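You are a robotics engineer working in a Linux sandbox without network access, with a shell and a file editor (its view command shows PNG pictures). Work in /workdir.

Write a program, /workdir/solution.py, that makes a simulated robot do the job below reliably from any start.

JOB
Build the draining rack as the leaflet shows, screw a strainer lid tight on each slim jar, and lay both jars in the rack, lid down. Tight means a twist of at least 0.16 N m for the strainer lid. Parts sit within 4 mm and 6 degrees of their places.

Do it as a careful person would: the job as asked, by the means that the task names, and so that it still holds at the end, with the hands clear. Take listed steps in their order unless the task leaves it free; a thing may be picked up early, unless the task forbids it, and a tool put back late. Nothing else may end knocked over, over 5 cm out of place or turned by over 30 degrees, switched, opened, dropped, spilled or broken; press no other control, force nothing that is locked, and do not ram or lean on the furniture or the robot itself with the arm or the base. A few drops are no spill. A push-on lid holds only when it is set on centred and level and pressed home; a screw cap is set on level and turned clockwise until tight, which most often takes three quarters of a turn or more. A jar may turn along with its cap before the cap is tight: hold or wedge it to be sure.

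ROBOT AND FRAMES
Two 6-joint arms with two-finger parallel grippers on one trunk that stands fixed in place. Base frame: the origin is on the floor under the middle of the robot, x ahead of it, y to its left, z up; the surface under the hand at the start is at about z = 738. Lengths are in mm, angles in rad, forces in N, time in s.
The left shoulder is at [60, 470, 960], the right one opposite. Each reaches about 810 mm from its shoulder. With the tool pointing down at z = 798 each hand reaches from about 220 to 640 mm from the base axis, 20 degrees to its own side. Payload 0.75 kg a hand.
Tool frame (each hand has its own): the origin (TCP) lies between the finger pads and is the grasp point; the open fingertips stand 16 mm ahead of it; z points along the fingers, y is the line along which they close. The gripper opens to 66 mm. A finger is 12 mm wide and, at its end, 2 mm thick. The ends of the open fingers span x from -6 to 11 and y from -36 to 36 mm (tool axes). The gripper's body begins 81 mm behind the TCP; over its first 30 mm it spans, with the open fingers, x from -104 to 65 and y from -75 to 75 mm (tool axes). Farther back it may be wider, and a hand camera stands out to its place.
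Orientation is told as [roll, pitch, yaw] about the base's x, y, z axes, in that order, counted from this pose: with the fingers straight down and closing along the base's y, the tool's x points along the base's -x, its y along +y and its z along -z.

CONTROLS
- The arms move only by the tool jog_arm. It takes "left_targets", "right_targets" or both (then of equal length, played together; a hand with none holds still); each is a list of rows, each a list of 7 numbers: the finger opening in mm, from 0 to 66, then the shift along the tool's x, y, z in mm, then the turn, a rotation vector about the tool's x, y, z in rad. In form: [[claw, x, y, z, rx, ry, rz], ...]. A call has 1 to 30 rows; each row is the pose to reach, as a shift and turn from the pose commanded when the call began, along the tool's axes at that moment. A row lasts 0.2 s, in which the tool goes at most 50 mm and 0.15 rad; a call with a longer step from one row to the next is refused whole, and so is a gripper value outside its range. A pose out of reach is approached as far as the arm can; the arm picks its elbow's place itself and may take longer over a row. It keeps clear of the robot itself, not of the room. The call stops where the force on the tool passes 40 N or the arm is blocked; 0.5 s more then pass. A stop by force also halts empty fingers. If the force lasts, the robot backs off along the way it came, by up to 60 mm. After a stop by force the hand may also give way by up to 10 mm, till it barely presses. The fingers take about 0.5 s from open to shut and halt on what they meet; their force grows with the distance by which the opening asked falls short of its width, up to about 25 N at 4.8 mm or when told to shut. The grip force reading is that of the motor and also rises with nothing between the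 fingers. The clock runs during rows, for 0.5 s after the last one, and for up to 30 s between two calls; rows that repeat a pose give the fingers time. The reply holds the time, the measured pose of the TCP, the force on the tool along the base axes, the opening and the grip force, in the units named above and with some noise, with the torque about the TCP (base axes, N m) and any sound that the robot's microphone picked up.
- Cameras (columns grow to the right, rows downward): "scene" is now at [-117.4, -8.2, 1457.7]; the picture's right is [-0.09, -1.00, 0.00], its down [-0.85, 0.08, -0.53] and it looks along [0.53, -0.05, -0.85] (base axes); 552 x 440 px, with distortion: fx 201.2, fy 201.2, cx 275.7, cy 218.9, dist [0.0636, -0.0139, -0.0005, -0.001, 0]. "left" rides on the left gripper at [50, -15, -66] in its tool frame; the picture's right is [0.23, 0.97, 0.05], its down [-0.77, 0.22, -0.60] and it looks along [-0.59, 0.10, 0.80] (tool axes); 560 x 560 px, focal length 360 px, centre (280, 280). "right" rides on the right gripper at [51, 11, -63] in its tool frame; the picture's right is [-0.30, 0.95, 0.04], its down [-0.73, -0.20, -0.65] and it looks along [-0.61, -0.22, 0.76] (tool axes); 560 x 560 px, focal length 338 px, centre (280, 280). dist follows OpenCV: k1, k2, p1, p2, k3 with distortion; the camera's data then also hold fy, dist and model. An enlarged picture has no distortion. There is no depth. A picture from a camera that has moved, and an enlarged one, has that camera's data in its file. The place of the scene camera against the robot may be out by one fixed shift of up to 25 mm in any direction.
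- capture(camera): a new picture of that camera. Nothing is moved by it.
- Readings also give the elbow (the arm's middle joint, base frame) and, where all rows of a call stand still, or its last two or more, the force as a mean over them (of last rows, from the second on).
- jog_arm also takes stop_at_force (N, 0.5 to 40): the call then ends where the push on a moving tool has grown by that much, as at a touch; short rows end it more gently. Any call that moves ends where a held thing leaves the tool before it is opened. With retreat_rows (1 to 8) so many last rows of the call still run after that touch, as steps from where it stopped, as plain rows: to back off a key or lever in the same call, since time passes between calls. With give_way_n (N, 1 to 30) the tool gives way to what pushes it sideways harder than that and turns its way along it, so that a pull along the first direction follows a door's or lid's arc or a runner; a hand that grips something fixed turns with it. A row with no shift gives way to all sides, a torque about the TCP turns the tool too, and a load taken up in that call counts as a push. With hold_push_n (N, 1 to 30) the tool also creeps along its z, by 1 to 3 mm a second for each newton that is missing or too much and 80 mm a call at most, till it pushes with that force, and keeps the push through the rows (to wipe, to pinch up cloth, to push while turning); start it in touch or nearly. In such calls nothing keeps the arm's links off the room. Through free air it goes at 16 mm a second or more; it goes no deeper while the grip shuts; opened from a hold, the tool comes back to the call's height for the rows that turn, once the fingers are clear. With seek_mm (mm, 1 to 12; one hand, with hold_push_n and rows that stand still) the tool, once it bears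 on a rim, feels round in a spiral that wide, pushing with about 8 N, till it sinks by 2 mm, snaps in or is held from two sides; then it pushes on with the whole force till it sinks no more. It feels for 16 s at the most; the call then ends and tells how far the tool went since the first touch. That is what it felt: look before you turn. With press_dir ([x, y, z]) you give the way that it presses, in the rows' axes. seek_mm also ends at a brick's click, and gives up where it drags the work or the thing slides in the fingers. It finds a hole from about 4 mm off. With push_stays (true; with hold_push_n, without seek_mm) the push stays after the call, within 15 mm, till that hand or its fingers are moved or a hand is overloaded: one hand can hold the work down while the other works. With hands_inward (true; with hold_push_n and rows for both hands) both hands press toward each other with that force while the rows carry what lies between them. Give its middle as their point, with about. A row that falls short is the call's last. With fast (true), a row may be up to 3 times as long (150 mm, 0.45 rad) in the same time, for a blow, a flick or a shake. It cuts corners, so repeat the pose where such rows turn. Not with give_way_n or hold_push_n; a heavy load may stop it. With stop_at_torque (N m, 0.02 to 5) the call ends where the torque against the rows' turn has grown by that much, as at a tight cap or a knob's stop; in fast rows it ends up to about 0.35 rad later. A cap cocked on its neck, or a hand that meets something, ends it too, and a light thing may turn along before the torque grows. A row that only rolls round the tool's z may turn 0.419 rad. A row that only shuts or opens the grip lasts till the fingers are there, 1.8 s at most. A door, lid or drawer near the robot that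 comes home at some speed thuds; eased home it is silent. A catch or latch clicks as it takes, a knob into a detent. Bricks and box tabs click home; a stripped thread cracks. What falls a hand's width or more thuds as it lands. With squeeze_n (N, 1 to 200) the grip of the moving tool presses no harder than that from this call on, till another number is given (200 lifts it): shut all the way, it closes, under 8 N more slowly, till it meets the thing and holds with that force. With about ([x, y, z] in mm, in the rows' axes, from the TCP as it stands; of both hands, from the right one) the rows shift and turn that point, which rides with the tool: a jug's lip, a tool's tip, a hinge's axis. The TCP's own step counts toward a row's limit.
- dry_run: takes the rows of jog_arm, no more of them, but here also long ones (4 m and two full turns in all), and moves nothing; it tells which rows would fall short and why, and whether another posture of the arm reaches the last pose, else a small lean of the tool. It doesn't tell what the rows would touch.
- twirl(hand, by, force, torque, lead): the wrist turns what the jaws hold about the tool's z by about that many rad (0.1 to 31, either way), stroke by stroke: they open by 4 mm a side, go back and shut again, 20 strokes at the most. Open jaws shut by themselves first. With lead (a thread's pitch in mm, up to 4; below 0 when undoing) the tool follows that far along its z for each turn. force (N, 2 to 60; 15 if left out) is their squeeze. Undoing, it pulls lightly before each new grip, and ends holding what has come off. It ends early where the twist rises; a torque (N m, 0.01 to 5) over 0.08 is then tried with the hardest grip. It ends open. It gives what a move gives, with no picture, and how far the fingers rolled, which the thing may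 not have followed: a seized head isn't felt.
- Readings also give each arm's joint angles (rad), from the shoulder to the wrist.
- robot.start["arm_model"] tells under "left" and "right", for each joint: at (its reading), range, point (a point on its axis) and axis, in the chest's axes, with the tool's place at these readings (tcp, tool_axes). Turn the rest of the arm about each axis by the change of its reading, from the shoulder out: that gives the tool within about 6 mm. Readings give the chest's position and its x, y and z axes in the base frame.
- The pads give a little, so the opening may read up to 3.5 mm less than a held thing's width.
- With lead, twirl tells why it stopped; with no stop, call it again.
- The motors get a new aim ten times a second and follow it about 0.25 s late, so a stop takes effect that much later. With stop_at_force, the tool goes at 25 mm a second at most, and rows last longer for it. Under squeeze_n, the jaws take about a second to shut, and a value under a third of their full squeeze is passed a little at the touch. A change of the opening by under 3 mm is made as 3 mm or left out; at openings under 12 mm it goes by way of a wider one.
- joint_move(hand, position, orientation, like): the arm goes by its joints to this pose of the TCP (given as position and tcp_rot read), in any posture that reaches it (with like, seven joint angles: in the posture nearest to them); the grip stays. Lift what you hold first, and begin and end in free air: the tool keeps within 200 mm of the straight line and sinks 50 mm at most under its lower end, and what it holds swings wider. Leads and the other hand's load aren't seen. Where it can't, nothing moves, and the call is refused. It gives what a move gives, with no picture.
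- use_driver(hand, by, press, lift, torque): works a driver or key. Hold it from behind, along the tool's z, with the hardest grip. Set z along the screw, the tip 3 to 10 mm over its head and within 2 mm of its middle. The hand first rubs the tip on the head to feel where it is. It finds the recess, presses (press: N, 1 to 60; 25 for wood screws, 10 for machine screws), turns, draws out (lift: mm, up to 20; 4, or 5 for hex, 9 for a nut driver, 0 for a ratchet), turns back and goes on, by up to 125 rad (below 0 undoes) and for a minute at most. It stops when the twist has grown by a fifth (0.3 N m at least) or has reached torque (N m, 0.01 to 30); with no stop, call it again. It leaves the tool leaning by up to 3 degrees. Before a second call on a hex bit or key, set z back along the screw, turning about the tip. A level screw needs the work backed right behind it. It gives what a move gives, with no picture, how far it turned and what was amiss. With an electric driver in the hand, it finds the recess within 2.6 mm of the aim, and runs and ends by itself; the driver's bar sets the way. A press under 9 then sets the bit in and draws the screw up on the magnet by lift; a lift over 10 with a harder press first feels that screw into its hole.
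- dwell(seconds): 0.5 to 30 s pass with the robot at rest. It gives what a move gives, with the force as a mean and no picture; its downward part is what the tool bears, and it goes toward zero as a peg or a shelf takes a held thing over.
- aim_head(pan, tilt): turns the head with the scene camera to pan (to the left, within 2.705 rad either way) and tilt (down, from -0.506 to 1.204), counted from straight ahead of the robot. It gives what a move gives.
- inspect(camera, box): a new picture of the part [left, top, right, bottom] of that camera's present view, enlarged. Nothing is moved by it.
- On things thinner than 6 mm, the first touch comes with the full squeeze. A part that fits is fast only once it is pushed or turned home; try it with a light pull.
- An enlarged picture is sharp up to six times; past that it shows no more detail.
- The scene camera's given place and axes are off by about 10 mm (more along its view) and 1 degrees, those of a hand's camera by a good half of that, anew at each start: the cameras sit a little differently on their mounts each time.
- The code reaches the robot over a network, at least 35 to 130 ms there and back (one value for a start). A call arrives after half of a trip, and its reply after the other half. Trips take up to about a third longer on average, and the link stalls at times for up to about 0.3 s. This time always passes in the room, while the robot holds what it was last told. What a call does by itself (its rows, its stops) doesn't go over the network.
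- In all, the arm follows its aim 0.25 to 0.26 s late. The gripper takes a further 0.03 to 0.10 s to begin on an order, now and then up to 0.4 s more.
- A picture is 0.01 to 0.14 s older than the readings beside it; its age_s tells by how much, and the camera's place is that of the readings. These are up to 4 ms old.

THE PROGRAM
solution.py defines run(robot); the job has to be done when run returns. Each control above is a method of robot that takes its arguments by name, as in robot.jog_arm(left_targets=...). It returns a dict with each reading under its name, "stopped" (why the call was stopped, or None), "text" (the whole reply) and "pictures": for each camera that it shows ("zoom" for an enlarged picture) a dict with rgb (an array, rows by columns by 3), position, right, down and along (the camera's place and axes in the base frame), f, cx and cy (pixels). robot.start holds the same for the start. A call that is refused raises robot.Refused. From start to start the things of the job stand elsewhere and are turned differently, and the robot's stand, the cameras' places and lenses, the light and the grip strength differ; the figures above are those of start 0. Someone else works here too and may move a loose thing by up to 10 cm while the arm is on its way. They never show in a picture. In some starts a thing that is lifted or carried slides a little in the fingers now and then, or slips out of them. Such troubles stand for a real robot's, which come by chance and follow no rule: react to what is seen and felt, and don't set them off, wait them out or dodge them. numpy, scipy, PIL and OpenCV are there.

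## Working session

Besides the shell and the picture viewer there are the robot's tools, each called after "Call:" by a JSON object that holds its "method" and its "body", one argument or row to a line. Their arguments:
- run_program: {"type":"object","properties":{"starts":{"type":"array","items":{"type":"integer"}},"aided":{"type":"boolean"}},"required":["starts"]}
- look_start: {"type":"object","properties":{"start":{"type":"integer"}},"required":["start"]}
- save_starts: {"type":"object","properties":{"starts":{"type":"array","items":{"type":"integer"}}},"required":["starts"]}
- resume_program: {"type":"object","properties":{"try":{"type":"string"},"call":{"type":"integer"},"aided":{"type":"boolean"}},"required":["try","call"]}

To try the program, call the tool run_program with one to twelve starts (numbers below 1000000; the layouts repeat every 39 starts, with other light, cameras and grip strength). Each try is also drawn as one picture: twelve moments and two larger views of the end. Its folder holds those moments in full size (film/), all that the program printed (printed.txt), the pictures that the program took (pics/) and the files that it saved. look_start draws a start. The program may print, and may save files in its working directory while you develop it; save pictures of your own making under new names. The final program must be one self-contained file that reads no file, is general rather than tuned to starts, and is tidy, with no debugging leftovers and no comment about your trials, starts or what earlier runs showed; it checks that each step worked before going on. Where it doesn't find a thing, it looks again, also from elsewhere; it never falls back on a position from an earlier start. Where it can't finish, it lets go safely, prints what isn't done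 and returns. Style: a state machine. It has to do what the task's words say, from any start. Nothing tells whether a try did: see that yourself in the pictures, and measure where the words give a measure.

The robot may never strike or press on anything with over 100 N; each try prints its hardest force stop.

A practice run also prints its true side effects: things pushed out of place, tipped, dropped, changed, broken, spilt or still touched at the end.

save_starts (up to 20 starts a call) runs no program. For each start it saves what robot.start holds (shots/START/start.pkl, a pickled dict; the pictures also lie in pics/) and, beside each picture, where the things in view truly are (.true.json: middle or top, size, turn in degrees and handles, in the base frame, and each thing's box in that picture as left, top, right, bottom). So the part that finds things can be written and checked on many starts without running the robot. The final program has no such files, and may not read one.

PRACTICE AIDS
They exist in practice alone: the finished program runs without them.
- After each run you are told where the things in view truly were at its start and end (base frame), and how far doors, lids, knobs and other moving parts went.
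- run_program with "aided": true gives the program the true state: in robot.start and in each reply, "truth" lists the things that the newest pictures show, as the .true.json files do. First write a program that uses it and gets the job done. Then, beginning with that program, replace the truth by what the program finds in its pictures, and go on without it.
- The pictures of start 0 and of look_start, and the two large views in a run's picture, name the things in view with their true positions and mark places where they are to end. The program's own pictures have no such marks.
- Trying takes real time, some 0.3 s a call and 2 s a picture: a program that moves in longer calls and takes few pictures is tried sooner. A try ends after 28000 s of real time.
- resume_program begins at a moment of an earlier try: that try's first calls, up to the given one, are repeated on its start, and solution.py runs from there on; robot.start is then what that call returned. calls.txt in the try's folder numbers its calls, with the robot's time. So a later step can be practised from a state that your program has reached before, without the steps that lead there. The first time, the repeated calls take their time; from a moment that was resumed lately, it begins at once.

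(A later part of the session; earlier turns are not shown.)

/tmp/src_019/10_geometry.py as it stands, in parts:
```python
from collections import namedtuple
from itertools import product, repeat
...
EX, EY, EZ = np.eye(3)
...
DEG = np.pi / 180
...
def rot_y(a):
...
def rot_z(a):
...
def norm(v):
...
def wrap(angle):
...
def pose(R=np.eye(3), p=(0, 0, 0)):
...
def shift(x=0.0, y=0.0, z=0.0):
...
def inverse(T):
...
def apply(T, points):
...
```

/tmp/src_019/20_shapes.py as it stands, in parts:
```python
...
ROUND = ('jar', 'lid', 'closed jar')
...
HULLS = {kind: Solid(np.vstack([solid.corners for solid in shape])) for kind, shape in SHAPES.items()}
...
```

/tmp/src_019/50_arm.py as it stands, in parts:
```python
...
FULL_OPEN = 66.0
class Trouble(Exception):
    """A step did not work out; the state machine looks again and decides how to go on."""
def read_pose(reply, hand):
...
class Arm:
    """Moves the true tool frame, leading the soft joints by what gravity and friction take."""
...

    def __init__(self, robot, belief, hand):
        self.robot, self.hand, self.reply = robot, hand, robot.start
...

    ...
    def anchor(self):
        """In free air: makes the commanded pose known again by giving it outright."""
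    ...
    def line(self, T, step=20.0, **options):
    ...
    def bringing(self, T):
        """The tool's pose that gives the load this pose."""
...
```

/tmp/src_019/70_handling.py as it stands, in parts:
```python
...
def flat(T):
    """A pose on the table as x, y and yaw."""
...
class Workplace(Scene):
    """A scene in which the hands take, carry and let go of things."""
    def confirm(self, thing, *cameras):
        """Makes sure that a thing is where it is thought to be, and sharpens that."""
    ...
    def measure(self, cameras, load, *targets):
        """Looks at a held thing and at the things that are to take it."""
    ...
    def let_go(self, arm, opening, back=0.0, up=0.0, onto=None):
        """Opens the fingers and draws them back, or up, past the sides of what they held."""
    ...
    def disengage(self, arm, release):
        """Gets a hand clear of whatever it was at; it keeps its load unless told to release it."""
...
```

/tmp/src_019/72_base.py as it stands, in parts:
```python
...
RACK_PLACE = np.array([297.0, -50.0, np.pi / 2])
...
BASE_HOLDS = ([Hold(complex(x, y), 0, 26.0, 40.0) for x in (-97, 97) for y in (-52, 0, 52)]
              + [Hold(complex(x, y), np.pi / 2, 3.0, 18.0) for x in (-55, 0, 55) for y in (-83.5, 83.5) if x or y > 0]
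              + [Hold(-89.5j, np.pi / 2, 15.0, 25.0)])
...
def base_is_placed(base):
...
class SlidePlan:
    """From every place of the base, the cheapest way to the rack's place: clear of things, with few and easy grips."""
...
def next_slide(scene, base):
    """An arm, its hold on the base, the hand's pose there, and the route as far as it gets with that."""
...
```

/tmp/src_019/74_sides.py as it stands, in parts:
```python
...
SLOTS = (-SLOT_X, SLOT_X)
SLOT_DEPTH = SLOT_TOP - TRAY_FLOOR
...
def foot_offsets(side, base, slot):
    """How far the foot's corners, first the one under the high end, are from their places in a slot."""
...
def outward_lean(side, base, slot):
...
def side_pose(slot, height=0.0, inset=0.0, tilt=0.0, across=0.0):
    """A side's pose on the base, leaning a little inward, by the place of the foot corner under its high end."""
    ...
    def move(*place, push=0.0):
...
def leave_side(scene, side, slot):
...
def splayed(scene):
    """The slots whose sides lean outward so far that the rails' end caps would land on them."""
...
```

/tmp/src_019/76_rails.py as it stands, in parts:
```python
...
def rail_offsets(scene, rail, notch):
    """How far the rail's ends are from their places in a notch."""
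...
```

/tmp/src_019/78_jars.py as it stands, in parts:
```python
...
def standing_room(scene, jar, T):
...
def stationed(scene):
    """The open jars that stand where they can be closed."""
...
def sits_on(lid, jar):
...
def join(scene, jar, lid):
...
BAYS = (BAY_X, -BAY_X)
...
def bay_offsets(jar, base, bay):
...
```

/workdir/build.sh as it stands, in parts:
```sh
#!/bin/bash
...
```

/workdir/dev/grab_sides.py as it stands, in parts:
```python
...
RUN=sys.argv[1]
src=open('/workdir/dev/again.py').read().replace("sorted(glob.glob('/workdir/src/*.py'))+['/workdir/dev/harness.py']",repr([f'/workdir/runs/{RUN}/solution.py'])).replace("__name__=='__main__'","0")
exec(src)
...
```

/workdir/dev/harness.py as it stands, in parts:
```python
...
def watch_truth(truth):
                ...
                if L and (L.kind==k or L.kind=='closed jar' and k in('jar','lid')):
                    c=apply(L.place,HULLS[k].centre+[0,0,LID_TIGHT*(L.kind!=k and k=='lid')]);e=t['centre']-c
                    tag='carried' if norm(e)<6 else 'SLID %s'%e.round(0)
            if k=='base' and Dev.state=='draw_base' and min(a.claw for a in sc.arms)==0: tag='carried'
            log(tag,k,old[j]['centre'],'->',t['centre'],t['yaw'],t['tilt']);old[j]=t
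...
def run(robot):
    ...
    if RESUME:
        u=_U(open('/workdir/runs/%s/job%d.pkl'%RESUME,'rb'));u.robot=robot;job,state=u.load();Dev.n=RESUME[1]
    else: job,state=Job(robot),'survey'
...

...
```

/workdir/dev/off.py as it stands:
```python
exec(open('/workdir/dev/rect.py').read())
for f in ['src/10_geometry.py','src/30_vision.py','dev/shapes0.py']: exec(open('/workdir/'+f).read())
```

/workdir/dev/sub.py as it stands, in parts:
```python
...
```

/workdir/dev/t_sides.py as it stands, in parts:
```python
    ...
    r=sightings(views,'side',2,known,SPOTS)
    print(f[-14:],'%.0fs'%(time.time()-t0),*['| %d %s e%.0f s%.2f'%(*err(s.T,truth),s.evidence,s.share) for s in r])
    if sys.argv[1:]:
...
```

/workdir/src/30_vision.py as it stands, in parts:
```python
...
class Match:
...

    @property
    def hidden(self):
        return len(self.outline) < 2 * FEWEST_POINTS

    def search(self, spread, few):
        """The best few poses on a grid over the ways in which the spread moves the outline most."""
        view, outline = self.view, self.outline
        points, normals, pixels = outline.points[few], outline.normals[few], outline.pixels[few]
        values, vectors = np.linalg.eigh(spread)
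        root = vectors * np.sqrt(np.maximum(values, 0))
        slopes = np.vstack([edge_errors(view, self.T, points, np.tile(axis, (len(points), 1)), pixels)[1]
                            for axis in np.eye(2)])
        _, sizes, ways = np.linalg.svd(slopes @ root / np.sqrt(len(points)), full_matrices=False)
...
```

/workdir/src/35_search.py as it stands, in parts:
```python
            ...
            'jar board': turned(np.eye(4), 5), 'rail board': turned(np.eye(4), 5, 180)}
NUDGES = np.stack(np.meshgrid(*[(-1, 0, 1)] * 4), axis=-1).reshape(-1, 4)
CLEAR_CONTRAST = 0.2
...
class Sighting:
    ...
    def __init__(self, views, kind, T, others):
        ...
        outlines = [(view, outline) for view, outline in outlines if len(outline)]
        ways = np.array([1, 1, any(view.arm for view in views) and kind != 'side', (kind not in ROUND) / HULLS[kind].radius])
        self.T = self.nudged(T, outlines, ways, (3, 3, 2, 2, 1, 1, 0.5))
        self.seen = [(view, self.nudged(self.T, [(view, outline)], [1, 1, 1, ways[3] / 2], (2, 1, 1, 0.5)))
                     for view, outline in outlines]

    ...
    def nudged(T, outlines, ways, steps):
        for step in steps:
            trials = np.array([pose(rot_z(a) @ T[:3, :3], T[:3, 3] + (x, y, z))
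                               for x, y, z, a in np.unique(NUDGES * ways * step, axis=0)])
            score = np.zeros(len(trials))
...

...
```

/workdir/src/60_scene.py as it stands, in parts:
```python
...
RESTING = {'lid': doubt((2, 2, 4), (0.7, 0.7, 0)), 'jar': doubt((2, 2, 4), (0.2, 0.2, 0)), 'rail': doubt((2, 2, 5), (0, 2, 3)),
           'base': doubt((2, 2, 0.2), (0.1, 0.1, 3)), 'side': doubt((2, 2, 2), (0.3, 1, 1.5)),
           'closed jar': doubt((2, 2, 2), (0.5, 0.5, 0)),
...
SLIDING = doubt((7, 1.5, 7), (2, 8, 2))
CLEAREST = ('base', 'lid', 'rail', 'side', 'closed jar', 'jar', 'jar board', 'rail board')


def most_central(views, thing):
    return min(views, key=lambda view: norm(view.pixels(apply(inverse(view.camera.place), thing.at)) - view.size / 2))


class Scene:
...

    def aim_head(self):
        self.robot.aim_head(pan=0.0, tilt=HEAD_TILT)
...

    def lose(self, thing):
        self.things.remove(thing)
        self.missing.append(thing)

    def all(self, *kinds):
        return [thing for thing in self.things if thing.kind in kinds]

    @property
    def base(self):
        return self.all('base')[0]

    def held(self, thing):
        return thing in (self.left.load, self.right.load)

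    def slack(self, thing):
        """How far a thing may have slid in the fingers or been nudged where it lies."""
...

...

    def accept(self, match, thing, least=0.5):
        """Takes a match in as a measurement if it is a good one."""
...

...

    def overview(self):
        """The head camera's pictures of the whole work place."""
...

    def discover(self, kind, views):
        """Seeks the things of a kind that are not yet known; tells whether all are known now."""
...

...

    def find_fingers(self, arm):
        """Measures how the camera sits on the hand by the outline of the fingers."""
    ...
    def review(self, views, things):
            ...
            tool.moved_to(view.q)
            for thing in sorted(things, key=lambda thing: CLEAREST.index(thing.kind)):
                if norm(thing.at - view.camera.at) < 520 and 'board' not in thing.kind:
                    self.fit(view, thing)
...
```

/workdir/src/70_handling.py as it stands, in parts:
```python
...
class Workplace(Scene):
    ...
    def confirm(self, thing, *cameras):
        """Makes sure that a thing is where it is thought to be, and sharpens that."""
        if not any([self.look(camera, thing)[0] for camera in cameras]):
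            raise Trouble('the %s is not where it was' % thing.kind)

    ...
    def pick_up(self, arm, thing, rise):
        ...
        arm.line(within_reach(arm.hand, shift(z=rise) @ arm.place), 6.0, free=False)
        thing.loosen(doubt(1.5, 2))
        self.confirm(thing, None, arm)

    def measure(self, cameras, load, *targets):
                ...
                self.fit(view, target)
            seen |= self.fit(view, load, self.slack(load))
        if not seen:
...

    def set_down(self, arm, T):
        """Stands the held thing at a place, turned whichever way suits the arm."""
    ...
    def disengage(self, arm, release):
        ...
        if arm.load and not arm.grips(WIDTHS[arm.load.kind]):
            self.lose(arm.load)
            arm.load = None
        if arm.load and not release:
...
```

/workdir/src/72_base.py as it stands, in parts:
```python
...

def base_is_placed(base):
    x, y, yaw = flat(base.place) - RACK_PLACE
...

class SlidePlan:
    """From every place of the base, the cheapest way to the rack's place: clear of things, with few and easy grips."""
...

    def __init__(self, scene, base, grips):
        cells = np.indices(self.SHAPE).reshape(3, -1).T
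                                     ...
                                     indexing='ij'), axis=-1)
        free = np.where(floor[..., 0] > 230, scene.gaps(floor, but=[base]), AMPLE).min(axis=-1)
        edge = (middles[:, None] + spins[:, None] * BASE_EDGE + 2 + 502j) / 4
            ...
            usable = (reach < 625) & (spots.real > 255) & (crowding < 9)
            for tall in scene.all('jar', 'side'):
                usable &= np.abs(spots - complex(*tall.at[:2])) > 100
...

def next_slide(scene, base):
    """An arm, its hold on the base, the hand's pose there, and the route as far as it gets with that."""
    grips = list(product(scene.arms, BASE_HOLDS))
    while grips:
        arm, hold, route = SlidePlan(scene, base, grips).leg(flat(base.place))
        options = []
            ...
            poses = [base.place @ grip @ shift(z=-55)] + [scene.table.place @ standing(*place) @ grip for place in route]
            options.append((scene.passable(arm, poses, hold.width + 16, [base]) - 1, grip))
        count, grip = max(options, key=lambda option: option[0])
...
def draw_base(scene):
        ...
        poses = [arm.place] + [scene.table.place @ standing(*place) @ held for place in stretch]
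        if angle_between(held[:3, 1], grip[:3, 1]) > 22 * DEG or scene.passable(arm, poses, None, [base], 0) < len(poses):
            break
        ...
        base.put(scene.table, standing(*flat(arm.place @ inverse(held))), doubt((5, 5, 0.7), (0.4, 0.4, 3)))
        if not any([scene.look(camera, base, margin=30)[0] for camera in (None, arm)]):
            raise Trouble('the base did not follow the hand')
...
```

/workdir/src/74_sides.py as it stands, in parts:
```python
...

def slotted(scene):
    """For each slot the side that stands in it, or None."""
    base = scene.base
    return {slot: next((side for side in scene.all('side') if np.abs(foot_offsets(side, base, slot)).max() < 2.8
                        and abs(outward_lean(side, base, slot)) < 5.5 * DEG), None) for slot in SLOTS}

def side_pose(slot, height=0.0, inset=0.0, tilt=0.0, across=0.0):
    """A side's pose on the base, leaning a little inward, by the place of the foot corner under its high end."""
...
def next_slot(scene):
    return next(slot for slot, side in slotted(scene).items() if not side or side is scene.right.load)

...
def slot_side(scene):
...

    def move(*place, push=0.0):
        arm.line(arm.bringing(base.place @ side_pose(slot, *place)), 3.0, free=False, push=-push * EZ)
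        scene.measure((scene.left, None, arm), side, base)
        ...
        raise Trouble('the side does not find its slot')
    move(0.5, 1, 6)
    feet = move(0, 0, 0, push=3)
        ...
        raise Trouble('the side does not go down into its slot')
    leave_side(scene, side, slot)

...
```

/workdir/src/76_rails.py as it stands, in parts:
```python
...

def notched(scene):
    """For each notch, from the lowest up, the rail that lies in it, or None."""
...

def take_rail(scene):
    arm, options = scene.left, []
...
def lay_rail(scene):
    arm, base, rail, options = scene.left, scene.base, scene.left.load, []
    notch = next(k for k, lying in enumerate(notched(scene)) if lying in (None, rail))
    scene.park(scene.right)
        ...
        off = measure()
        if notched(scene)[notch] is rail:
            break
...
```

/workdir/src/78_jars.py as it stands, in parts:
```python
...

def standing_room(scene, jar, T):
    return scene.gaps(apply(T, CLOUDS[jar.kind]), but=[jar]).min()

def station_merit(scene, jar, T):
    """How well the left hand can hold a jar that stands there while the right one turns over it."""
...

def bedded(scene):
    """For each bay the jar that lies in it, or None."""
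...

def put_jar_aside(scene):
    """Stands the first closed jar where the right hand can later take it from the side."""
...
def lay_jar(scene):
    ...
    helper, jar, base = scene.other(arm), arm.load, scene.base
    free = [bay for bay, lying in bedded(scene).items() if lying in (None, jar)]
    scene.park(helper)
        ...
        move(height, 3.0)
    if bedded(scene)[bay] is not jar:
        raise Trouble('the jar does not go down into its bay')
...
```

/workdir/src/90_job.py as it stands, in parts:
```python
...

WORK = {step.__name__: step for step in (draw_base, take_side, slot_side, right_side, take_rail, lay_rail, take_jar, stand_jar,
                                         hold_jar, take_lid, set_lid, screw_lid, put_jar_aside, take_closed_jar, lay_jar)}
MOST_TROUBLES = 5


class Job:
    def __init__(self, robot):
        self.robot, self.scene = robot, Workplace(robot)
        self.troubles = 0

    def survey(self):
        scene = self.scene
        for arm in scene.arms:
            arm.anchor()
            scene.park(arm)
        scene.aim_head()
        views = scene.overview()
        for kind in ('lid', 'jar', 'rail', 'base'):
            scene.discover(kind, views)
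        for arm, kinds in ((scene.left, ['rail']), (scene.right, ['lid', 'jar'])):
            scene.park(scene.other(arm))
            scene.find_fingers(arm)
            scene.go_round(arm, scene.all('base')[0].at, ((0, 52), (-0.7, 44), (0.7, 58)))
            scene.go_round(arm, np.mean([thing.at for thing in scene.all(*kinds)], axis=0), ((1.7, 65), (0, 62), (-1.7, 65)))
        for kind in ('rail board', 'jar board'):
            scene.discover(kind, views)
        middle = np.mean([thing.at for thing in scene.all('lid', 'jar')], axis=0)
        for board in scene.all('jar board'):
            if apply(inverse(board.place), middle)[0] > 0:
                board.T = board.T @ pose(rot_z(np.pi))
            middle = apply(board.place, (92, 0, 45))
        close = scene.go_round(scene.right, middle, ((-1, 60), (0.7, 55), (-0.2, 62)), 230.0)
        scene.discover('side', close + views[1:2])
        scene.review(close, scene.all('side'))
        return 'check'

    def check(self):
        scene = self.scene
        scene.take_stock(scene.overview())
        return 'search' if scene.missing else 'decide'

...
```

View /tmp/m.png

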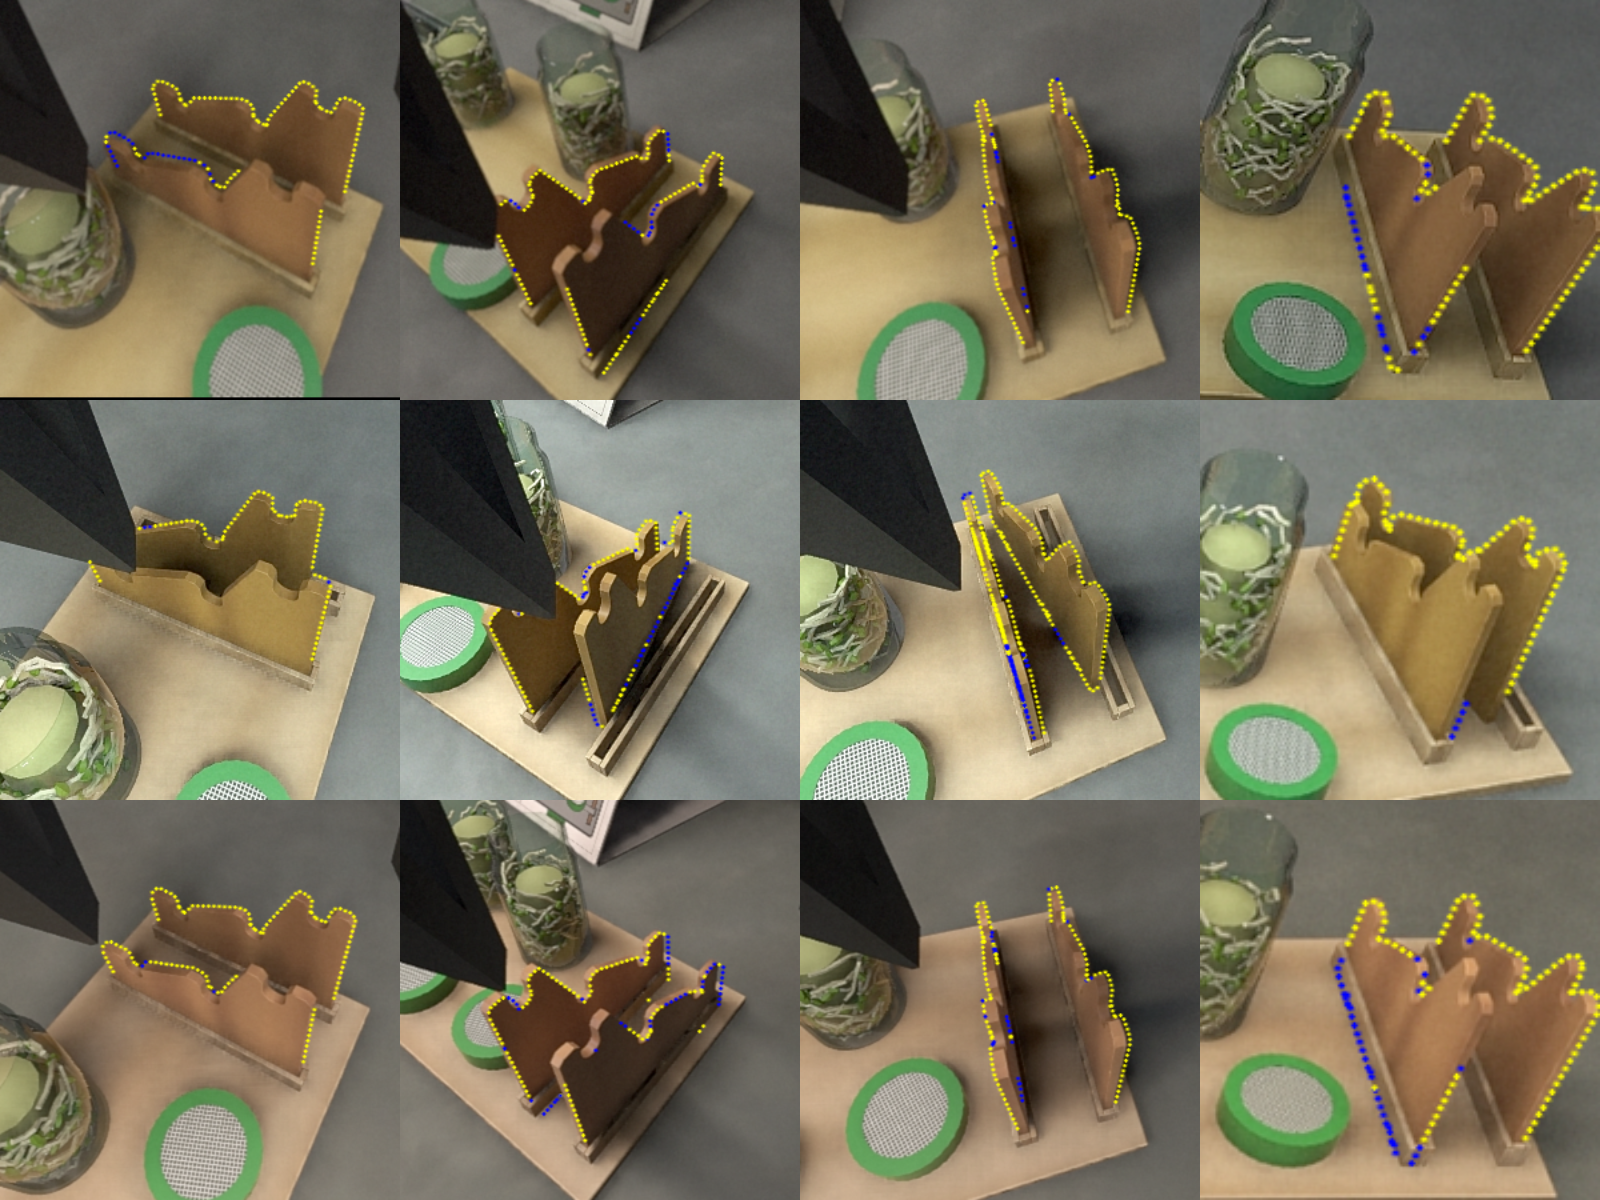

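```bash
cd /workdir && cat > /tmp/e.py <<'EOF'
from sub import sub
f='src/35_search.py'
sub(f,"""        ways = np.array([1, 1, any(view.arm for view in views) and kind != 'side', (kind not in ROUND) / HULLS[kind].radius])
        self.T = self.nudged(T, outlines, ways, (3, 3, 2, 2, 1, 1, 0.5))
        self.seen = [(view, self.nudged(self.T, [(view, outline)], [1, 1, 1, ways[3] / 2], (2, 1, 1, 0.5)))
""","""        spin, lean = (kind not in ROUND) / HULLS[kind].radius, (kind == 'side') / HULLS[kind].radius
        ways = [1, 1, any(view.arm for view in views) and not lean, spin, lean]
        self.T = self.nudged(T, outlines, ways, (3, 3, 2, 2, 1, 1, 0.5))
        self.seen = [(view, self.nudged(self.T, [(view, outline)], [1, 1, 1, spin / 2, 0], (2, 1, 0.5)))
""")
sub(f,"""            trials = np.array([pose(rot_z(a) @ T[:3, :3], T[:3, 3] + (x, y, z))
                               for x, y, z, a in np.unique(NUDGES * ways * step, axis=0)])""","""            trials = np.array([pose(rot_z(spin) @ T[:3, :3] @ rot_y(lean), T[:3, 3] + (x, y, z))
                               for x, y, z, spin, lean in np.unique(NUDGES * ways * step, axis=0)])""")
sub(f,"NUDGES = np.stack(np.meshgrid(*[(-1, 0, 1)] * 4), axis=-1).reshape(-1, 4)","NUDGES = np.array(list(product((-1, 0, 1), repeat=5)))")
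sub('src/60_scene.py',"'side': doubt((2, 2, 2), (0.3, 1, 1.5))","'side': doubt((2, 2, 2), (0.3, 2, 1.5))")
sub('dev/t_sides.py',"e%.0f s%.2f'%(*err(s.T,truth),s.evidence,s.share) for","e%.0f s%.2f lean %.1f'%(*err(s.T,truth),s.evidence,s.share,s.T[2,0]/DEG) for")
EOF
./py /tmp/e.py;  ./py dev/t_sides.py 2>&1 | tail -12;  ./py dev/t_sides.py start1 | head -40
```

```text
019_start0.pkl 4s | 1 [-2. -7.  1.] e312 s0.77 lean -3.5 | 0 [-2. -4. -1.] e307 s0.73 lean 0.3
019_start1.pkl 4s | 1 [-10.  -4.   1.] e314 s0.82 lean -1.0 | 0 [-8. -6.  0.] e121 s0.57 lean -3.1
019_start2.pkl 5s | 1 [-8. -6. -0.] e573 s0.84 lean -0.3 | 0 [-8. -6. -0.] e365 s0.79 lean 0.3
019_start3.pkl 5s | 1 [-2. -1.  1.] e437 s0.82 lean -0.0 | 0 [-2.  0.  1.] e391 s0.72 lean 2.1
019_start4.pkl 5s | 1 [4. 4. 0.] e384 s0.76 lean -0.3 | 0 [ 6.  6. -1.] e172 s0.65 lean 0.3
019_start5.pkl 4s | 1 [ 0. -0. -1.] e338 s0.86 lean 0.3 | 0 [ 1. -1.  2.] e156 s0.67 lean 3.1
019_start6.pkl 4s | 1 [-2. -1. -0.] e280 s0.71 lean -0.3 | 0 [-1.  0.  1.] e65 s0.54 lean 3.8
019_start7.pkl 4s | 1 [5. 3. 0.] e292 s0.79 lean 0.3 | 0 [5. 0. 0.] e240 s0.71 lean -2.4
019_start1.pkl 4s | 1 [-10.  -4.   1.] e314 s0.82 lean -1.0 | 0 [-8. -6.  0.] e121 s0.57 lean -3.1
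view
   1 [-9. -3.  3.] 1 [-10.  -4.   1.] e292 s0.77
   0 [-7. -8.  3.] 0 [-8. -6.  0.] e73 s0.51
   1 [-14.  17.  27.] 1 [-11.  19.  24.] e-210 s0.27
   1 [-14. -13.  11.] 1 [-10.  -8.   2.] e235 s0.68
   0 [-42.  -8. -37.] 0 [-46. -10. -42.] e-278 s0.16
   0 [-32.  -3.   3.] 0 [-31.  -2.   4.] e-235 s0.28
   1 [-14. -13. -13.] 1 [-10.  -5.  -4.] e80 s0.53
view
   0 [-12.  -8.   3.] 0 [-9. -6.  0.] e77 s0.52
   0 [-12.  12.  19.] 0 [-8.  5. 10.] e-177 s0.31
   0 [ -77.   -8. -117.] 0 [ -76.   -0. -119.] e-646 s0.09
   0 [-7.  2.  3.] 0 [-9. -7.  1.] e71 s0.51
   0 [ -62.   22. -117.] 0 [ -62.   18. -119.] e-735 s0.08
   0 [ -72.    2. -117.] 0 [ -70.    7. -119.] e-672 s0.08
   0 [ -57.   37. -117.] 0 [ -57.   31. -123.] e-558 s0.09
view
   1 [ -4. -18.   3.] 1 [-10.  -6.   2.] e257 s0.69
   1 [ 26. -18.   3.] 1 [ 14. -22.  -0.] e-265 s0.21
   1 [-14. -13.   3.] 1 [-10.  -5.   1.] e263 s0.73
   1 [-44. -18.  -5.] 1 [-32.  -6.  -3.] e-277 s0.19
   0 [-87.  17. 155.] 0 [-92.  20. 152.] e-419 s0.14
   1 [  6. -23.   3.] 1 [  6. -20.   1.] e-326 s0.21
   1 [-34. -13.   3.] 1 [-32.  -4.  -2.] e-220 s0.25
view
   1 [-9. -3.  3.] 1 [-10.  -4.   1.] e292 s0.77
   0 [-22. 202.   3.] 0 [-16. 202.   1.] e4 s0.44
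   1 [-24. -38. -37.] 1 [-24. -40. -35.] e-652 s0.19
   1 [ 1. -8.  3.] 1 [-10.  -5.   1.] e273 s0.74
   0 [-2. -8.  3.] 0 [-8. -6.  0.] e86 s0.52
   1 [ 1. 12. 27.] 1 [ 7.  9. 31.] e-234 s0.22
   1 [-9. 17. 27.] 1 [-11.  19.  24.] e-189 s0.28
```

```bash
cd /workdir && cat > /tmp/e.py <<'EOF'
from sub import sub
def between(f,a,b,new):
    f='/workdir/'+f;s=open(f).read();i=s.index(a);j=s.index(b,i) if b else len(s);open(f,'w').write(s[:i]+new+s[j:])
sub('src/10_geometry.py','from collections import namedtuple','from collections import Counter, namedtuple')
f='src/30_vision.py'
sub(f,'''        return len(self.outline) < 2 * FEWEST_POINTS
''','''        return len(self.outline) < 2 * FEWEST_POINTS

    @property
    def good(self):
        return self.quality >= 0.5 and self.surprise < 6

    @property
    def refuted(self):
        return self.quality < 0.3 and not self.hidden
''')
f='src/50_arm.py'
between(f,"    def __init__(self, robot, belief, hand):","    @property\n    def width",'''    def __init__(self, robot, hand):
        self.robot, self.hand, self.reply = robot, hand, robot.start
        self.command = read_pose(robot.start, hand)
        self.command_known = False
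        self.lens = robot.start['pictures'][hand]
        self.mount = inverse(self.command) @ View(self.lens).told
        self.claw = FULL_OPEN
        self.tool = self.camera = self.load = None
        self.sticking = np.ones((2, 6))

    def enrol(self, belief):
        self.tool = Tool(belief, self.hand, backward(self.hand, read_pose(self.reply, self.hand)))
        self.camera = Node(belief, self.tool, self.mount, doubt((4, 4, 8), 0.5))

''')
f='src/60_scene.py'
between(f,"def most_central","    def aim_head",'''SWEEP = [(x, y, 45) for x in (360, 560) for y in (-430, -230, -30, 170, 370)]


def most_central(views, point):
    return min(views, key=lambda view: norm(view.pixels(apply(inverse(view.camera.place), point)) - view.size / 2))


def clearest_first(things):
    return sorted(things, key=lambda thing: CLEAREST.index(thing.kind))


def middle_of(things):
    return np.mean([thing.at for thing in things], axis=0)


class Scene:
    """The arms, the cameras and the things, with the means to look at them."""

    def __init__(self, robot):
        self.robot = robot
        self.left, self.right = self.arms = [Arm(robot, hand) for hand in ('left', 'right')]
        self.start_afresh()

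    def start_afresh(self):
        self.belief = Belief()
        for arm in self.arms:
            arm.enrol(self.belief)
        self.table = Node(self.belief, None, shift(z=740), doubt((0, 0, 10), 0))
        self.head = self.lens = None
        self.things = []
        self.missing = [Thing(self.belief, kind) for kind, count in COUNTS.items() for _ in range(count)]

''')
sub(f,"'rail board')\n\n\nSWEEP","'rail board')\nSWEEP")
between(f,"    def lose(self","    def all(",'''    def lose(self, thing):
        self.things.remove(thing)
        self.missing.append(thing)

    def regain(self, thing):
        self.missing.remove(thing)
        self.things.append(thing)

    @property
    def wanted(self):
        """The missing things that the job cannot do without."""
        return clearest_first(thing for thing in self.missing if 'board' not in thing.kind)

''')
between(f,"    def accept(self","    def overview(",'''    def accept(self, match, thing):
        """Takes a match in as a measurement if it is a good one."""
        if match.good:
            self.belief.absorb(thing, match.view.camera, match.guess, match.information, match.pull)
        return match

    def fit(self, view, thing, slack=None):
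        """Measures a thing in a picture; with a slack, it is also sought where it may have slid to."""
        match = self.match(view, thing)
        if slack is not None and match.quality < 0.75 and not match.hidden:
            wider = self.match(view, thing, slack)
            if wider.quality > max(match.quality + 0.18, 0.6) and not wider.hidden:
                thing.loosen(slack)
                match = wider
        return self.accept(match, thing)

    def look(self, arm, *things, margin=15.0):
        """Measures these things in one picture of them; gives the matches."""
        view = self.picture(arm, np.vstack([thing.corners for thing in things]), margin)
        return [self.fit(view, thing, self.slack(thing)) for thing in things]

    def sees(self, thing, *cameras):
        """Whether one of the cameras finds a thing about where it is thought to be, and none shows otherwise."""
        matches = [self.look(camera, thing, margin=20.0)[0] for camera in cameras]
        return any(match.good for match in matches) and not any(match.refuted for match in matches)

''')
between(f,"    def discover(self","    def find_fingers(",'''    def discover(self, kind, views, near=None):
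        """Seeks the missing things of a kind anywhere in these views, or only near a point."""
        missing = [thing for thing in self.missing if thing.kind == kind]
        if not missing:
            return
        for view in views:
            camera = view.arm.tool.place_at(view.q) @ view.camera.T if view.arm else self.head.place
            view.place = inverse(self.table.place) @ camera
        known = [(thing.kind, inverse(self.table.place) @ thing.place) for thing in self.things]
        spots = SPOTS if near is None else SPOTS[np.linalg.norm(SPOTS[:, :2] - near[:2], axis=1) < 150]
        found = dict(zip(missing, sightings(views, kind, len(missing), known, spots)))
        for thing, sighting in found.items():
            thing.put(self.table, sighting.T, RESTING[kind])
            self.regain(thing)
        close = [view for view in views if view.arm]
        if close:
            return self.review(close, found)
        spread = doubt(3, (0.5, 0.5, 2 * (kind not in ROUND))) ** 2
        for thing, seen in [(thing, inverse(self.head.place) @ thing.place) for thing in found]:
            match = self.match(most_central(views, thing.at), thing, sighted=(seen, spread))
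            if match.good:
                thing.loosen(doubt((40, 40, 0), 0))
                self.accept(match, thing)

    def recall(self, kind, camera):
        """Looks for the missing things of a kind where they were last seen."""
        for thing in [thing for thing in self.missing if thing.kind == kind and thing.parent]:
            if self.sees(thing, camera):
                self.regain(thing)

    def seek(self, kind, hint, views):
        """Goes over the table with the hands' cameras, from a hinted place on, until none of a kind is missing."""
        for place in [hint] + sorted(apply(self.table.place, SWEEP), key=lambda place: norm(place - hint)):
            if not any(thing.kind == kind for thing in self.missing):
                return
            arm, place = self.left if place[1] > 0 else self.right, np.r_[place[:2], self.table.at[2] + 45]
            self.park(self.other(arm))
            close = self.go_round(arm, place, ((-1, 60), (0.7, 55), (-0.2, 62)), 310.0 if arm.load else 235.0)
            self.recall(kind, arm)
            self.discover(kind, close + [most_central(views, place)], place)

    def take_stock(self, views):
        """Looks whether the things still lie where they were; one that does not is missing from now on."""
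        for thing in clearest_first(thing for thing in self.things if not self.held(thing)):
            match = self.match(most_central(views, thing.at), thing, RESTING[thing.kind] / 3)
            if not (match.good or match.hidden) and self.look(None, thing, margin=30)[0].refuted:
                self.lose(thing)

''')
sub(f,"for thing in sorted(things, key=lambda thing: CLEAREST.index(thing.kind)):\n                if norm","for thing in clearest_first(things):\n                if norm")
f='src/70_handling.py'
sub(f,"""        if not any([self.look(camera, thing)[0] for camera in cameras]):
            raise Trouble""","""        if not self.sees(thing, *cameras):
            self.lose(thing)
            raise Trouble""")
sub(f,"""        thing.loosen(doubt(1.5, 2))
        self.confirm(thing, None, arm)""","""        thing.loosen(doubt(1.5, 2))
        self.measure((None, arm), thing)""")
sub(f,"seen |= self.fit(view, load, self.slack(load))","seen |= self.fit(view, load, self.slack(load)).good")
sub(f,"""            self.lose(arm.load)
""","""            arm.load.hand_over(self.table)
            self.lose(arm.load)
""")
sub(f,'''    def set_down(self''','''    def standing_room(self, thing, T):
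        return self.gaps(apply(T, CLOUDS[thing.kind]), but=[thing]).min()

    def set_down(self''')
s=open('/workdir/'+f).read().rstrip('\n')+'''


def put_down(scene):
    """Frees a hand of a load that is of no use now, on a clear spot of the table."""
    arm = scene.right if scene.right.load else scene.left
    places = [scene.table.place @ shift(x, -y * SIDE_SIGN[arm.hand]) for x in (300, 360, 420) for y in range(60, 480, 40)]
    scene.set_down(arm, max(places, key=lambda T: scene.standing_room(arm.load, T) - norm(T[:3, 3] - arm.load.at) / 100))
    scene.let_go(arm, min(arm.width + 20, FULL_OPEN), 70)


'''
open('/workdir/'+f,'w').write(s)
f='src/78_jars.py'
between(f,"def standing_room","def station_merit","")
sub(f,"standing_room(scene, jar, T)","scene.standing_room(jar, T)",9)
between(f,"def bedded(scene)","def put_jar_aside",'''def lies_in_bay(jar, base, bay):
    return np.abs(bay_offsets(jar, base, bay)).max() < 4


def bedded(scene):
    """For each bay the jar that has been left in it, or None."""
    return {bay: next((jar for jar in scene.resting('closed jar') if lies_in_bay(jar, scene.base, bay)), None) for bay in BAYS}


''')
sub(f,"if lying in (None, jar)]","if not lying]")
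sub(f,"if bedded(scene)[bay] is not jar:","if not lies_in_bay(jar, base, bay):")
sub('src/60_scene.py','''    def slack(self''','''    def resting(self, kind):
        return [thing for thing in self.all(kind) if not self.held(thing)]

    def riders(self, *kinds):
        """The things of these kinds that have been put on the base."""
        return [thing for thing in self.all(*kinds) if thing.parent is self.base]

    def slack(self''')
f='src/76_rails.py'
between(f,"def notched(scene)","def take_rail",'''def lies_in_notch(scene, rail, notch):
    return (np.abs(rail_offsets(scene, rail, notch)) < ((8, 4, 4) if scene.riders('closed jar') else (8, 2.5, 2.2))).all()


def notched(scene):
    """For each notch, from the lowest up, the rail that has been left in it, or None."""
    return [next((rail for rail in scene.resting('rail') if lies_in_notch(scene, rail, notch)), None)
            for notch in range(len(NOTCHES))]


''')
sub(f,"notch = next(k for k, lying in enumerate(notched(scene)) if lying in (None, rail))","notch = notched(scene).index(None)")
sub(f,"if notched(scene)[notch] is rail:","if lies_in_notch(scene, rail, notch):")
f='src/74_sides.py'
between(f,"def slotted(scene)","def side_pose",'''def stands_in_slot(scene, side, slot):
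    within, lean = (5.0, 8 * DEG) if scene.riders('rail') else (2.8, 5.5 * DEG)
    return np.abs(foot_offsets(side, scene.base, slot)).max() < within and abs(outward_lean(side, scene.base, slot)) < lean


def slotted(scene):
    """For each slot the side that has been left in it, or None."""
    return {slot: next((side for side in scene.resting('side') if stands_in_slot(scene, side, slot)), None) for slot in SLOTS}


''')
sub(f,"if not side or side is scene.right.load)","if not side)")
sub(f,"""    def move(*place, push=0.0):
        arm.line(arm.bringing(base.place @ side_pose(slot, *place)), 3.0, free=False, push=-push * EZ)""","""    def move(*place, along=0.0, down=0.0):
        arm.line(arm.bringing(base.place @ side_pose(slot, *place)), 3.0, free=False, push=base.place[:3, :3] @ (0, along, -down))""")
between(f,"    move(0.5, 1, 6)","    leave_side(scene, side, slot)",'''    for along in (0.5, 1.5, 2.5, 4, 6):
        if move(1.5, 1, 7, along=along)[0, 1] > -2.4 - along / 4 and move(1, 0.5, 3.5, along=along)[1, 2] < SLOT_DEPTH - 1.5:
            break
    else:
        raise Trouble('the side stays on the end of its slot')
    for down in (2, 4, 8):
        if move(0, 0, 0, down=down)[:, 2].max() < 1.8:
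            break
    if not stands_in_slot(scene, side, slot):
        raise Trouble('the side does not go down into its slot')
''')
f='src/72_base.py'
sub(f,"""        if not any([scene.look(camera, base, margin=30)[0] for camera in (None, arm)]):""","""        if not any([scene.look(camera, base, margin=30)[0].good for camera in (None, arm)]):""")
between('src/90_job.py','WORK = ',None,'''WORK = {step.__name__: step for step in (
    draw_base, take_side, slot_side, right_side, take_rail, lay_rail, take_jar, stand_jar, hold_jar, take_lid, set_lid,
    screw_lid, put_jar_aside, take_closed_jar, lay_jar, put_down)}
MOST_VISITS, MOST_TROUBLES = 9, 14
EMPTY = (None, None)


def things_to_do(scene):
    """What is left of the job, in the leaflet's order."""
    sides = scene.all('base') and all(slotted(scene).values())
    rails = sides and all(notched(scene))
    done = {'sides': sides, 'rails': rails, 'lids': len(scene.all('closed jar')) == COUNTS['jar'],
            'jars': rails and all(bedded(scene).values())}
    return [part for part in done if not done[part]]


class Job:
    """Each state is a method here or a function in WORK; a trouble in any of them leads to `recover`."""

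    def __init__(self, robot):
        self.robot, self.scene = robot, Workplace(robot)
        self.visits, self.surveyed = Counter(), False

    def survey(self):
        """Finds the things with the head's camera and lets each hand learn its errors by looking at them."""
        scene = self.scene
        for arm in scene.arms:
            arm.anchor()
            scene.park(arm)
        scene.start_afresh()
        scene.aim_head()
        views = scene.overview()
        for kind in ('lid', 'jar', 'rail', 'base'):
            scene.discover(kind, views)
        for arm, own in ((scene.left, scene.all('rail')), (scene.right, scene.all('lid', 'jar'))):
            scene.find_fingers(arm)
            for things, stands in ((scene.all('base'), ((0, 52), (-0.7, 44), (0.7, 58))), (own, ((1.7, 65), (0, 62), (-1.7, 65)))):
                if things:
                    scene.go_round(arm, middle_of(things), stands)
            scene.park(arm)
        found = list(scene.things)
        scene.take_stock(scene.overview())
        if scene.things != found and self.visits['survey'] < 3:
            raise Trouble('something was moved while the hands took their bearings')
        self.surveyed = True
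        return 'search'

    def check(self):
        self.scene.take_stock(self.scene.overview())
        return 'search' if self.scene.wanted else 'decide'

    def search(self):
        """Looks for what is missing: where it was, then all over the table, first from afar and then from near by."""
        scene = self.scene
        for arm in scene.arms[::-1]:
            scene.park(arm)
        views = scene.overview()
        for kind in CLEAREST:
            scene.recall(kind, None)
            if kind in BOARD_LOADS:
                scene.discover_board(kind, views)
            elif kind != 'side':
                scene.discover(kind, views)
        for thing in scene.wanted:
            hints = [apply(board.place, (92, 0, 0)) for board in scene.all('jar board')] + [apply(scene.table.place, SWEEP[0])]
            scene.seek(thing.kind, thing.at if thing.parent else hints[0], views)
            if thing in scene.missing:
                raise Trouble('a %s is nowhere to be seen' % thing.kind)
        return 'decide'

    def decide(self):
        """The next step, by what is left to do and by what the left and the right hand hold."""
        scene = self.scene
        part = (things_to_do(scene) + [None])[0]
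        loads = tuple(arm.load and arm.load.kind for arm in scene.arms)
        if part and not base_is_placed(scene):
            steps = {EMPTY: 'draw_base'}
        elif part == 'sides':
            steps = {EMPTY: 'take_side', (None, 'side'): 'slot_side'}
        elif part == 'rails':
            steps = {EMPTY: 'right_side' if splayed(scene) and self.visits['right_side'] < 4 else 'take_rail', ('rail', None): 'lay_rail'}
        elif part == 'lids':
            steps = {EMPTY: 'take_jar', (None, 'jar'): 'stand_jar', ('jar', None): 'take_lid', (None, 'closed jar'): 'put_jar_aside'}
            if loads == ('jar', 'lid'):
                steps[loads] = 'screw_lid' if sits_on(scene.right.load, scene.left.load) else 'set_lid'
            elif loads in (EMPTY, (None, 'lid')) and stationed(scene):
                steps[loads] = 'hold_jar'
        elif part == 'jars':
            steps = {EMPTY: 'take_closed_jar', ('closed jar', None): 'lay_jar', (None, 'closed jar'): 'lay_jar'}
        else:
            steps = {EMPTY: 'finish'}
        return steps.get(loads, 'put_down')

    def recover(self):
        scene = self.scene
        lid = scene.right.load
        scene.disengage(scene.right, lid in scene.all('lid') and any(sits_on(lid, jar) for jar in scene.all('jar')))
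        scene.disengage(scene.left, scene.left.load in scene.all('jar'))
        return 'check' if self.surveyed else 'survey'

    def finish(self):
        """With the hands clear, makes sure that everything has stayed in place."""
        scene = self.scene
        for arm in scene.arms:
            scene.park(arm)
        scene.look(None, scene.base, *scene.riders('side', 'rail', 'closed jar'))
        if self.check() == 'search' or things_to_do(scene):
            raise Trouble('not everything has stayed in place')
        print('The rack is built, and both jars lie in it with their lids tight.')
        return 'done'

    def give_up(self):
        """Sets down what the hands hold, takes them clear and tells what is not done."""
        scene = self.scene
        self.attempt(self.recover)
        for arm in scene.arms[::-1]:
            if arm.load:
                self.attempt(put_down, scene)
            self.attempt(scene.park, arm)
        print('Not done: ' + ', '.join(things_to_do(scene) or ['the last check']))
        return 'done'

    def attempt(self, action, *arguments):
        """What the action gives, or 'recover' if it runs into trouble."""
        try:
            return action(*arguments)
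        except (Trouble, self.robot.Refused) as trouble:
            print('%s: %s' % (action.__name__, trouble))
            return 'recover'

    def step(self, state):
        self.visits[state] += 1
        if self.visits['recover'] > MOST_TROUBLES or state in WORK and self.visits[state] > MOST_VISITS:
            return self.give_up()
        if state not in WORK:
            return self.attempt(getattr(self, state))
        return self.attempt(WORK[state], self.scene) or ('decide' if any(arm.load for arm in self.scene.arms) else 'check')

    def run(self, state='survey'):
        while state != 'done':
            state = self.step(state)


def run(robot):
    Job(robot).run()
''')
sub('src/60_scene.py','''    def recall(self''','''    def discover_board(self, kind, views):
        """Seeks a board under the things that it carries; the jar board's holders are at the end away from them."""
        if self.all(kind) or not self.all(*BOARD_LOADS[kind]):
            return
        middle = np.median([thing.at for thing in self.all(*BOARD_LOADS[kind])], axis=0)
        self.discover(kind, views, middle)
        for board in self.all(kind):
            if apply(inverse(board.place), middle)[0] > 0:
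                board.T = board.T @ pose(rot_z(np.pi))

    def recall(self''')
sub('src/60_scene.py',"SWEEP = ","BOARD_LOADS = {'jar board': ('lid', 'jar'), 'rail board': ('rail',)}\nSWEEP = ")
sub('src/60_scene.py',"if 'board' not in thing.kind)","if thing.kind not in BOARD_LOADS)")
sub('src/60_scene.py',"and 'board' not in thing.kind:","and thing.kind not in BOARD_LOADS:")
sub('src/60_scene.py',"for thing in self.things if not self.held(thing)):","for thing in self.things if not self.held(thing) and thing.kind not in BOARD_LOADS):")
f='src/72_base.py'
between(f,"def base_is_placed","class SlidePlan",'''def base_is_placed(scene):
    """Whether the base is near enough to the rack's place; the more it carries, the farther off it may stay."""
    x, y, yaw = flat(scene.base.place) - RACK_PLACE
    leeway = np.inf if scene.all('closed jar') else 2.5 if scene.riders('side') or scene.right.load else 1
    return max(abs(x + 4) / 16, abs(y) / 25, abs(wrap(yaw)) / (6 * DEG)) < leeway


''')
sub(f,"def __init__(self, scene, base, grips):","def __init__(self, scene, rack, grips):")
sub(f,"scene.gaps(floor, but=[base])","scene.gaps(floor, but=rack)")
sub(f,"for tall in scene.all('jar', 'side'):","for tall in set(scene.all('jar', 'side')) - set(rack):")
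sub(f,"def next_slide(scene, base):","def next_slide(scene, rack):")
sub(f,"    grips = list(product(scene.arms, BASE_HOLDS))\n","""    base, sides = rack[0], scene.riders('side')
    grips = list(product(scene.arms, [hold for hold in BASE_HOLDS if all(abs(side.T[0, 3] - hold.point.real) > 60 for side in sides)]))
""")
sub(f,"SlidePlan(scene, base, grips)","SlidePlan(scene, rack, grips)")
sub(f,"hold.width + 16, [base])","hold.width + 16, rack)")
sub(f,"None, [base], 0)","None, rack, 0)")
sub(f,"""    base = scene.base
    for arm""","""    base, rack = scene.base, [scene.base] + scene.riders('side', 'rail')
    for arm""")
sub(f,"next_slide(scene, base)","next_slide(scene, rack)")
f='dev/harness.py'
sub(f,"""                    c=apply(L.place,HULLS[k].centre+[0,0,LID_TIGHT*(L.kind!=k and k=='lid')]);e=t['centre']-c
                    tag='carried' if norm(e)<6 else 'SLID %s'%e.round(0)
""","""                    tag='carried'
""")
s=open('/workdir/'+f).read()+'''_fit=Scene.fit
def fit(s,view,thing,slack=None):
    before=thing.T;m=_fit(s,view,thing,slack);d=tw(inverse(before)@thing.T)
    if slack is not None and (norm(d[:3])>4 or norm(d[3:])>4): log('SLID' if s.held(thing) else 'SHIFTED',thing.kind,d.round(1))
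    if slack is not None and m.refuted: log('REFUTED',thing.kind,view.arm.hand if view.arm else 'scene')
    return m
Scene.fit=fit
'''
open('/workdir/'+f,'w').write(s)
EOF
./py /tmp/e.py && cat >> dev/sub.py <<'EOF'
def between(f,a,b,new):
    f='/workdir/'+f;s=open(f).read();i=s.index(a);j=s.index(b,i) if b else len(s);open(f,'w').write(s[:i]+new+s[j:])
EOF
./build.sh dev/harness.py; python3 -m pyflakes solution.py 2>&1 | head; ls dev; df -h /workdir | tail -1
```

```text
python3.13: No module named pyflakes
again.py
ba.py
ba2.py
base.py
bl.py
cal1.py
cal2.py
cal3.py
collect.py
common.py
e1.py
e2.py
e3.py
e4.py
e5.py
e6.py
e7.py
e8.py
e9.py
fing.py
grab_sides.py
harness.py
kin_test.py
lib.py
off.py
pic.py
rd.py
rect.py
replay.py
shapes0.py
shp.py
sub.py
t_base.py
t_cam.py
t_det.py
t_show.py
t_sidepic.py
t_sides.py
/dev/vda        252G  5.6G   76G   7% /
```

```bash
cd /workdir && cat > /tmp/e.py <<'EOF'
from sub import sub
sub('src/60_scene.py',"""            if match.good:
                thing.loosen(doubt((40, 40, 0), 0))
                self.accept(match, thing)
""","""            thing.loosen(doubt((40, 40, 0), 0))
            self.belief.absorb(thing, self.head, seen, match.information, match.pull)
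""")
EOF
./py /tmp/e.py; ./build.sh dev/harness.py; rm -rf runs/00*/pics runs/01[0-7]*/pics
```

```text
(no output)
```

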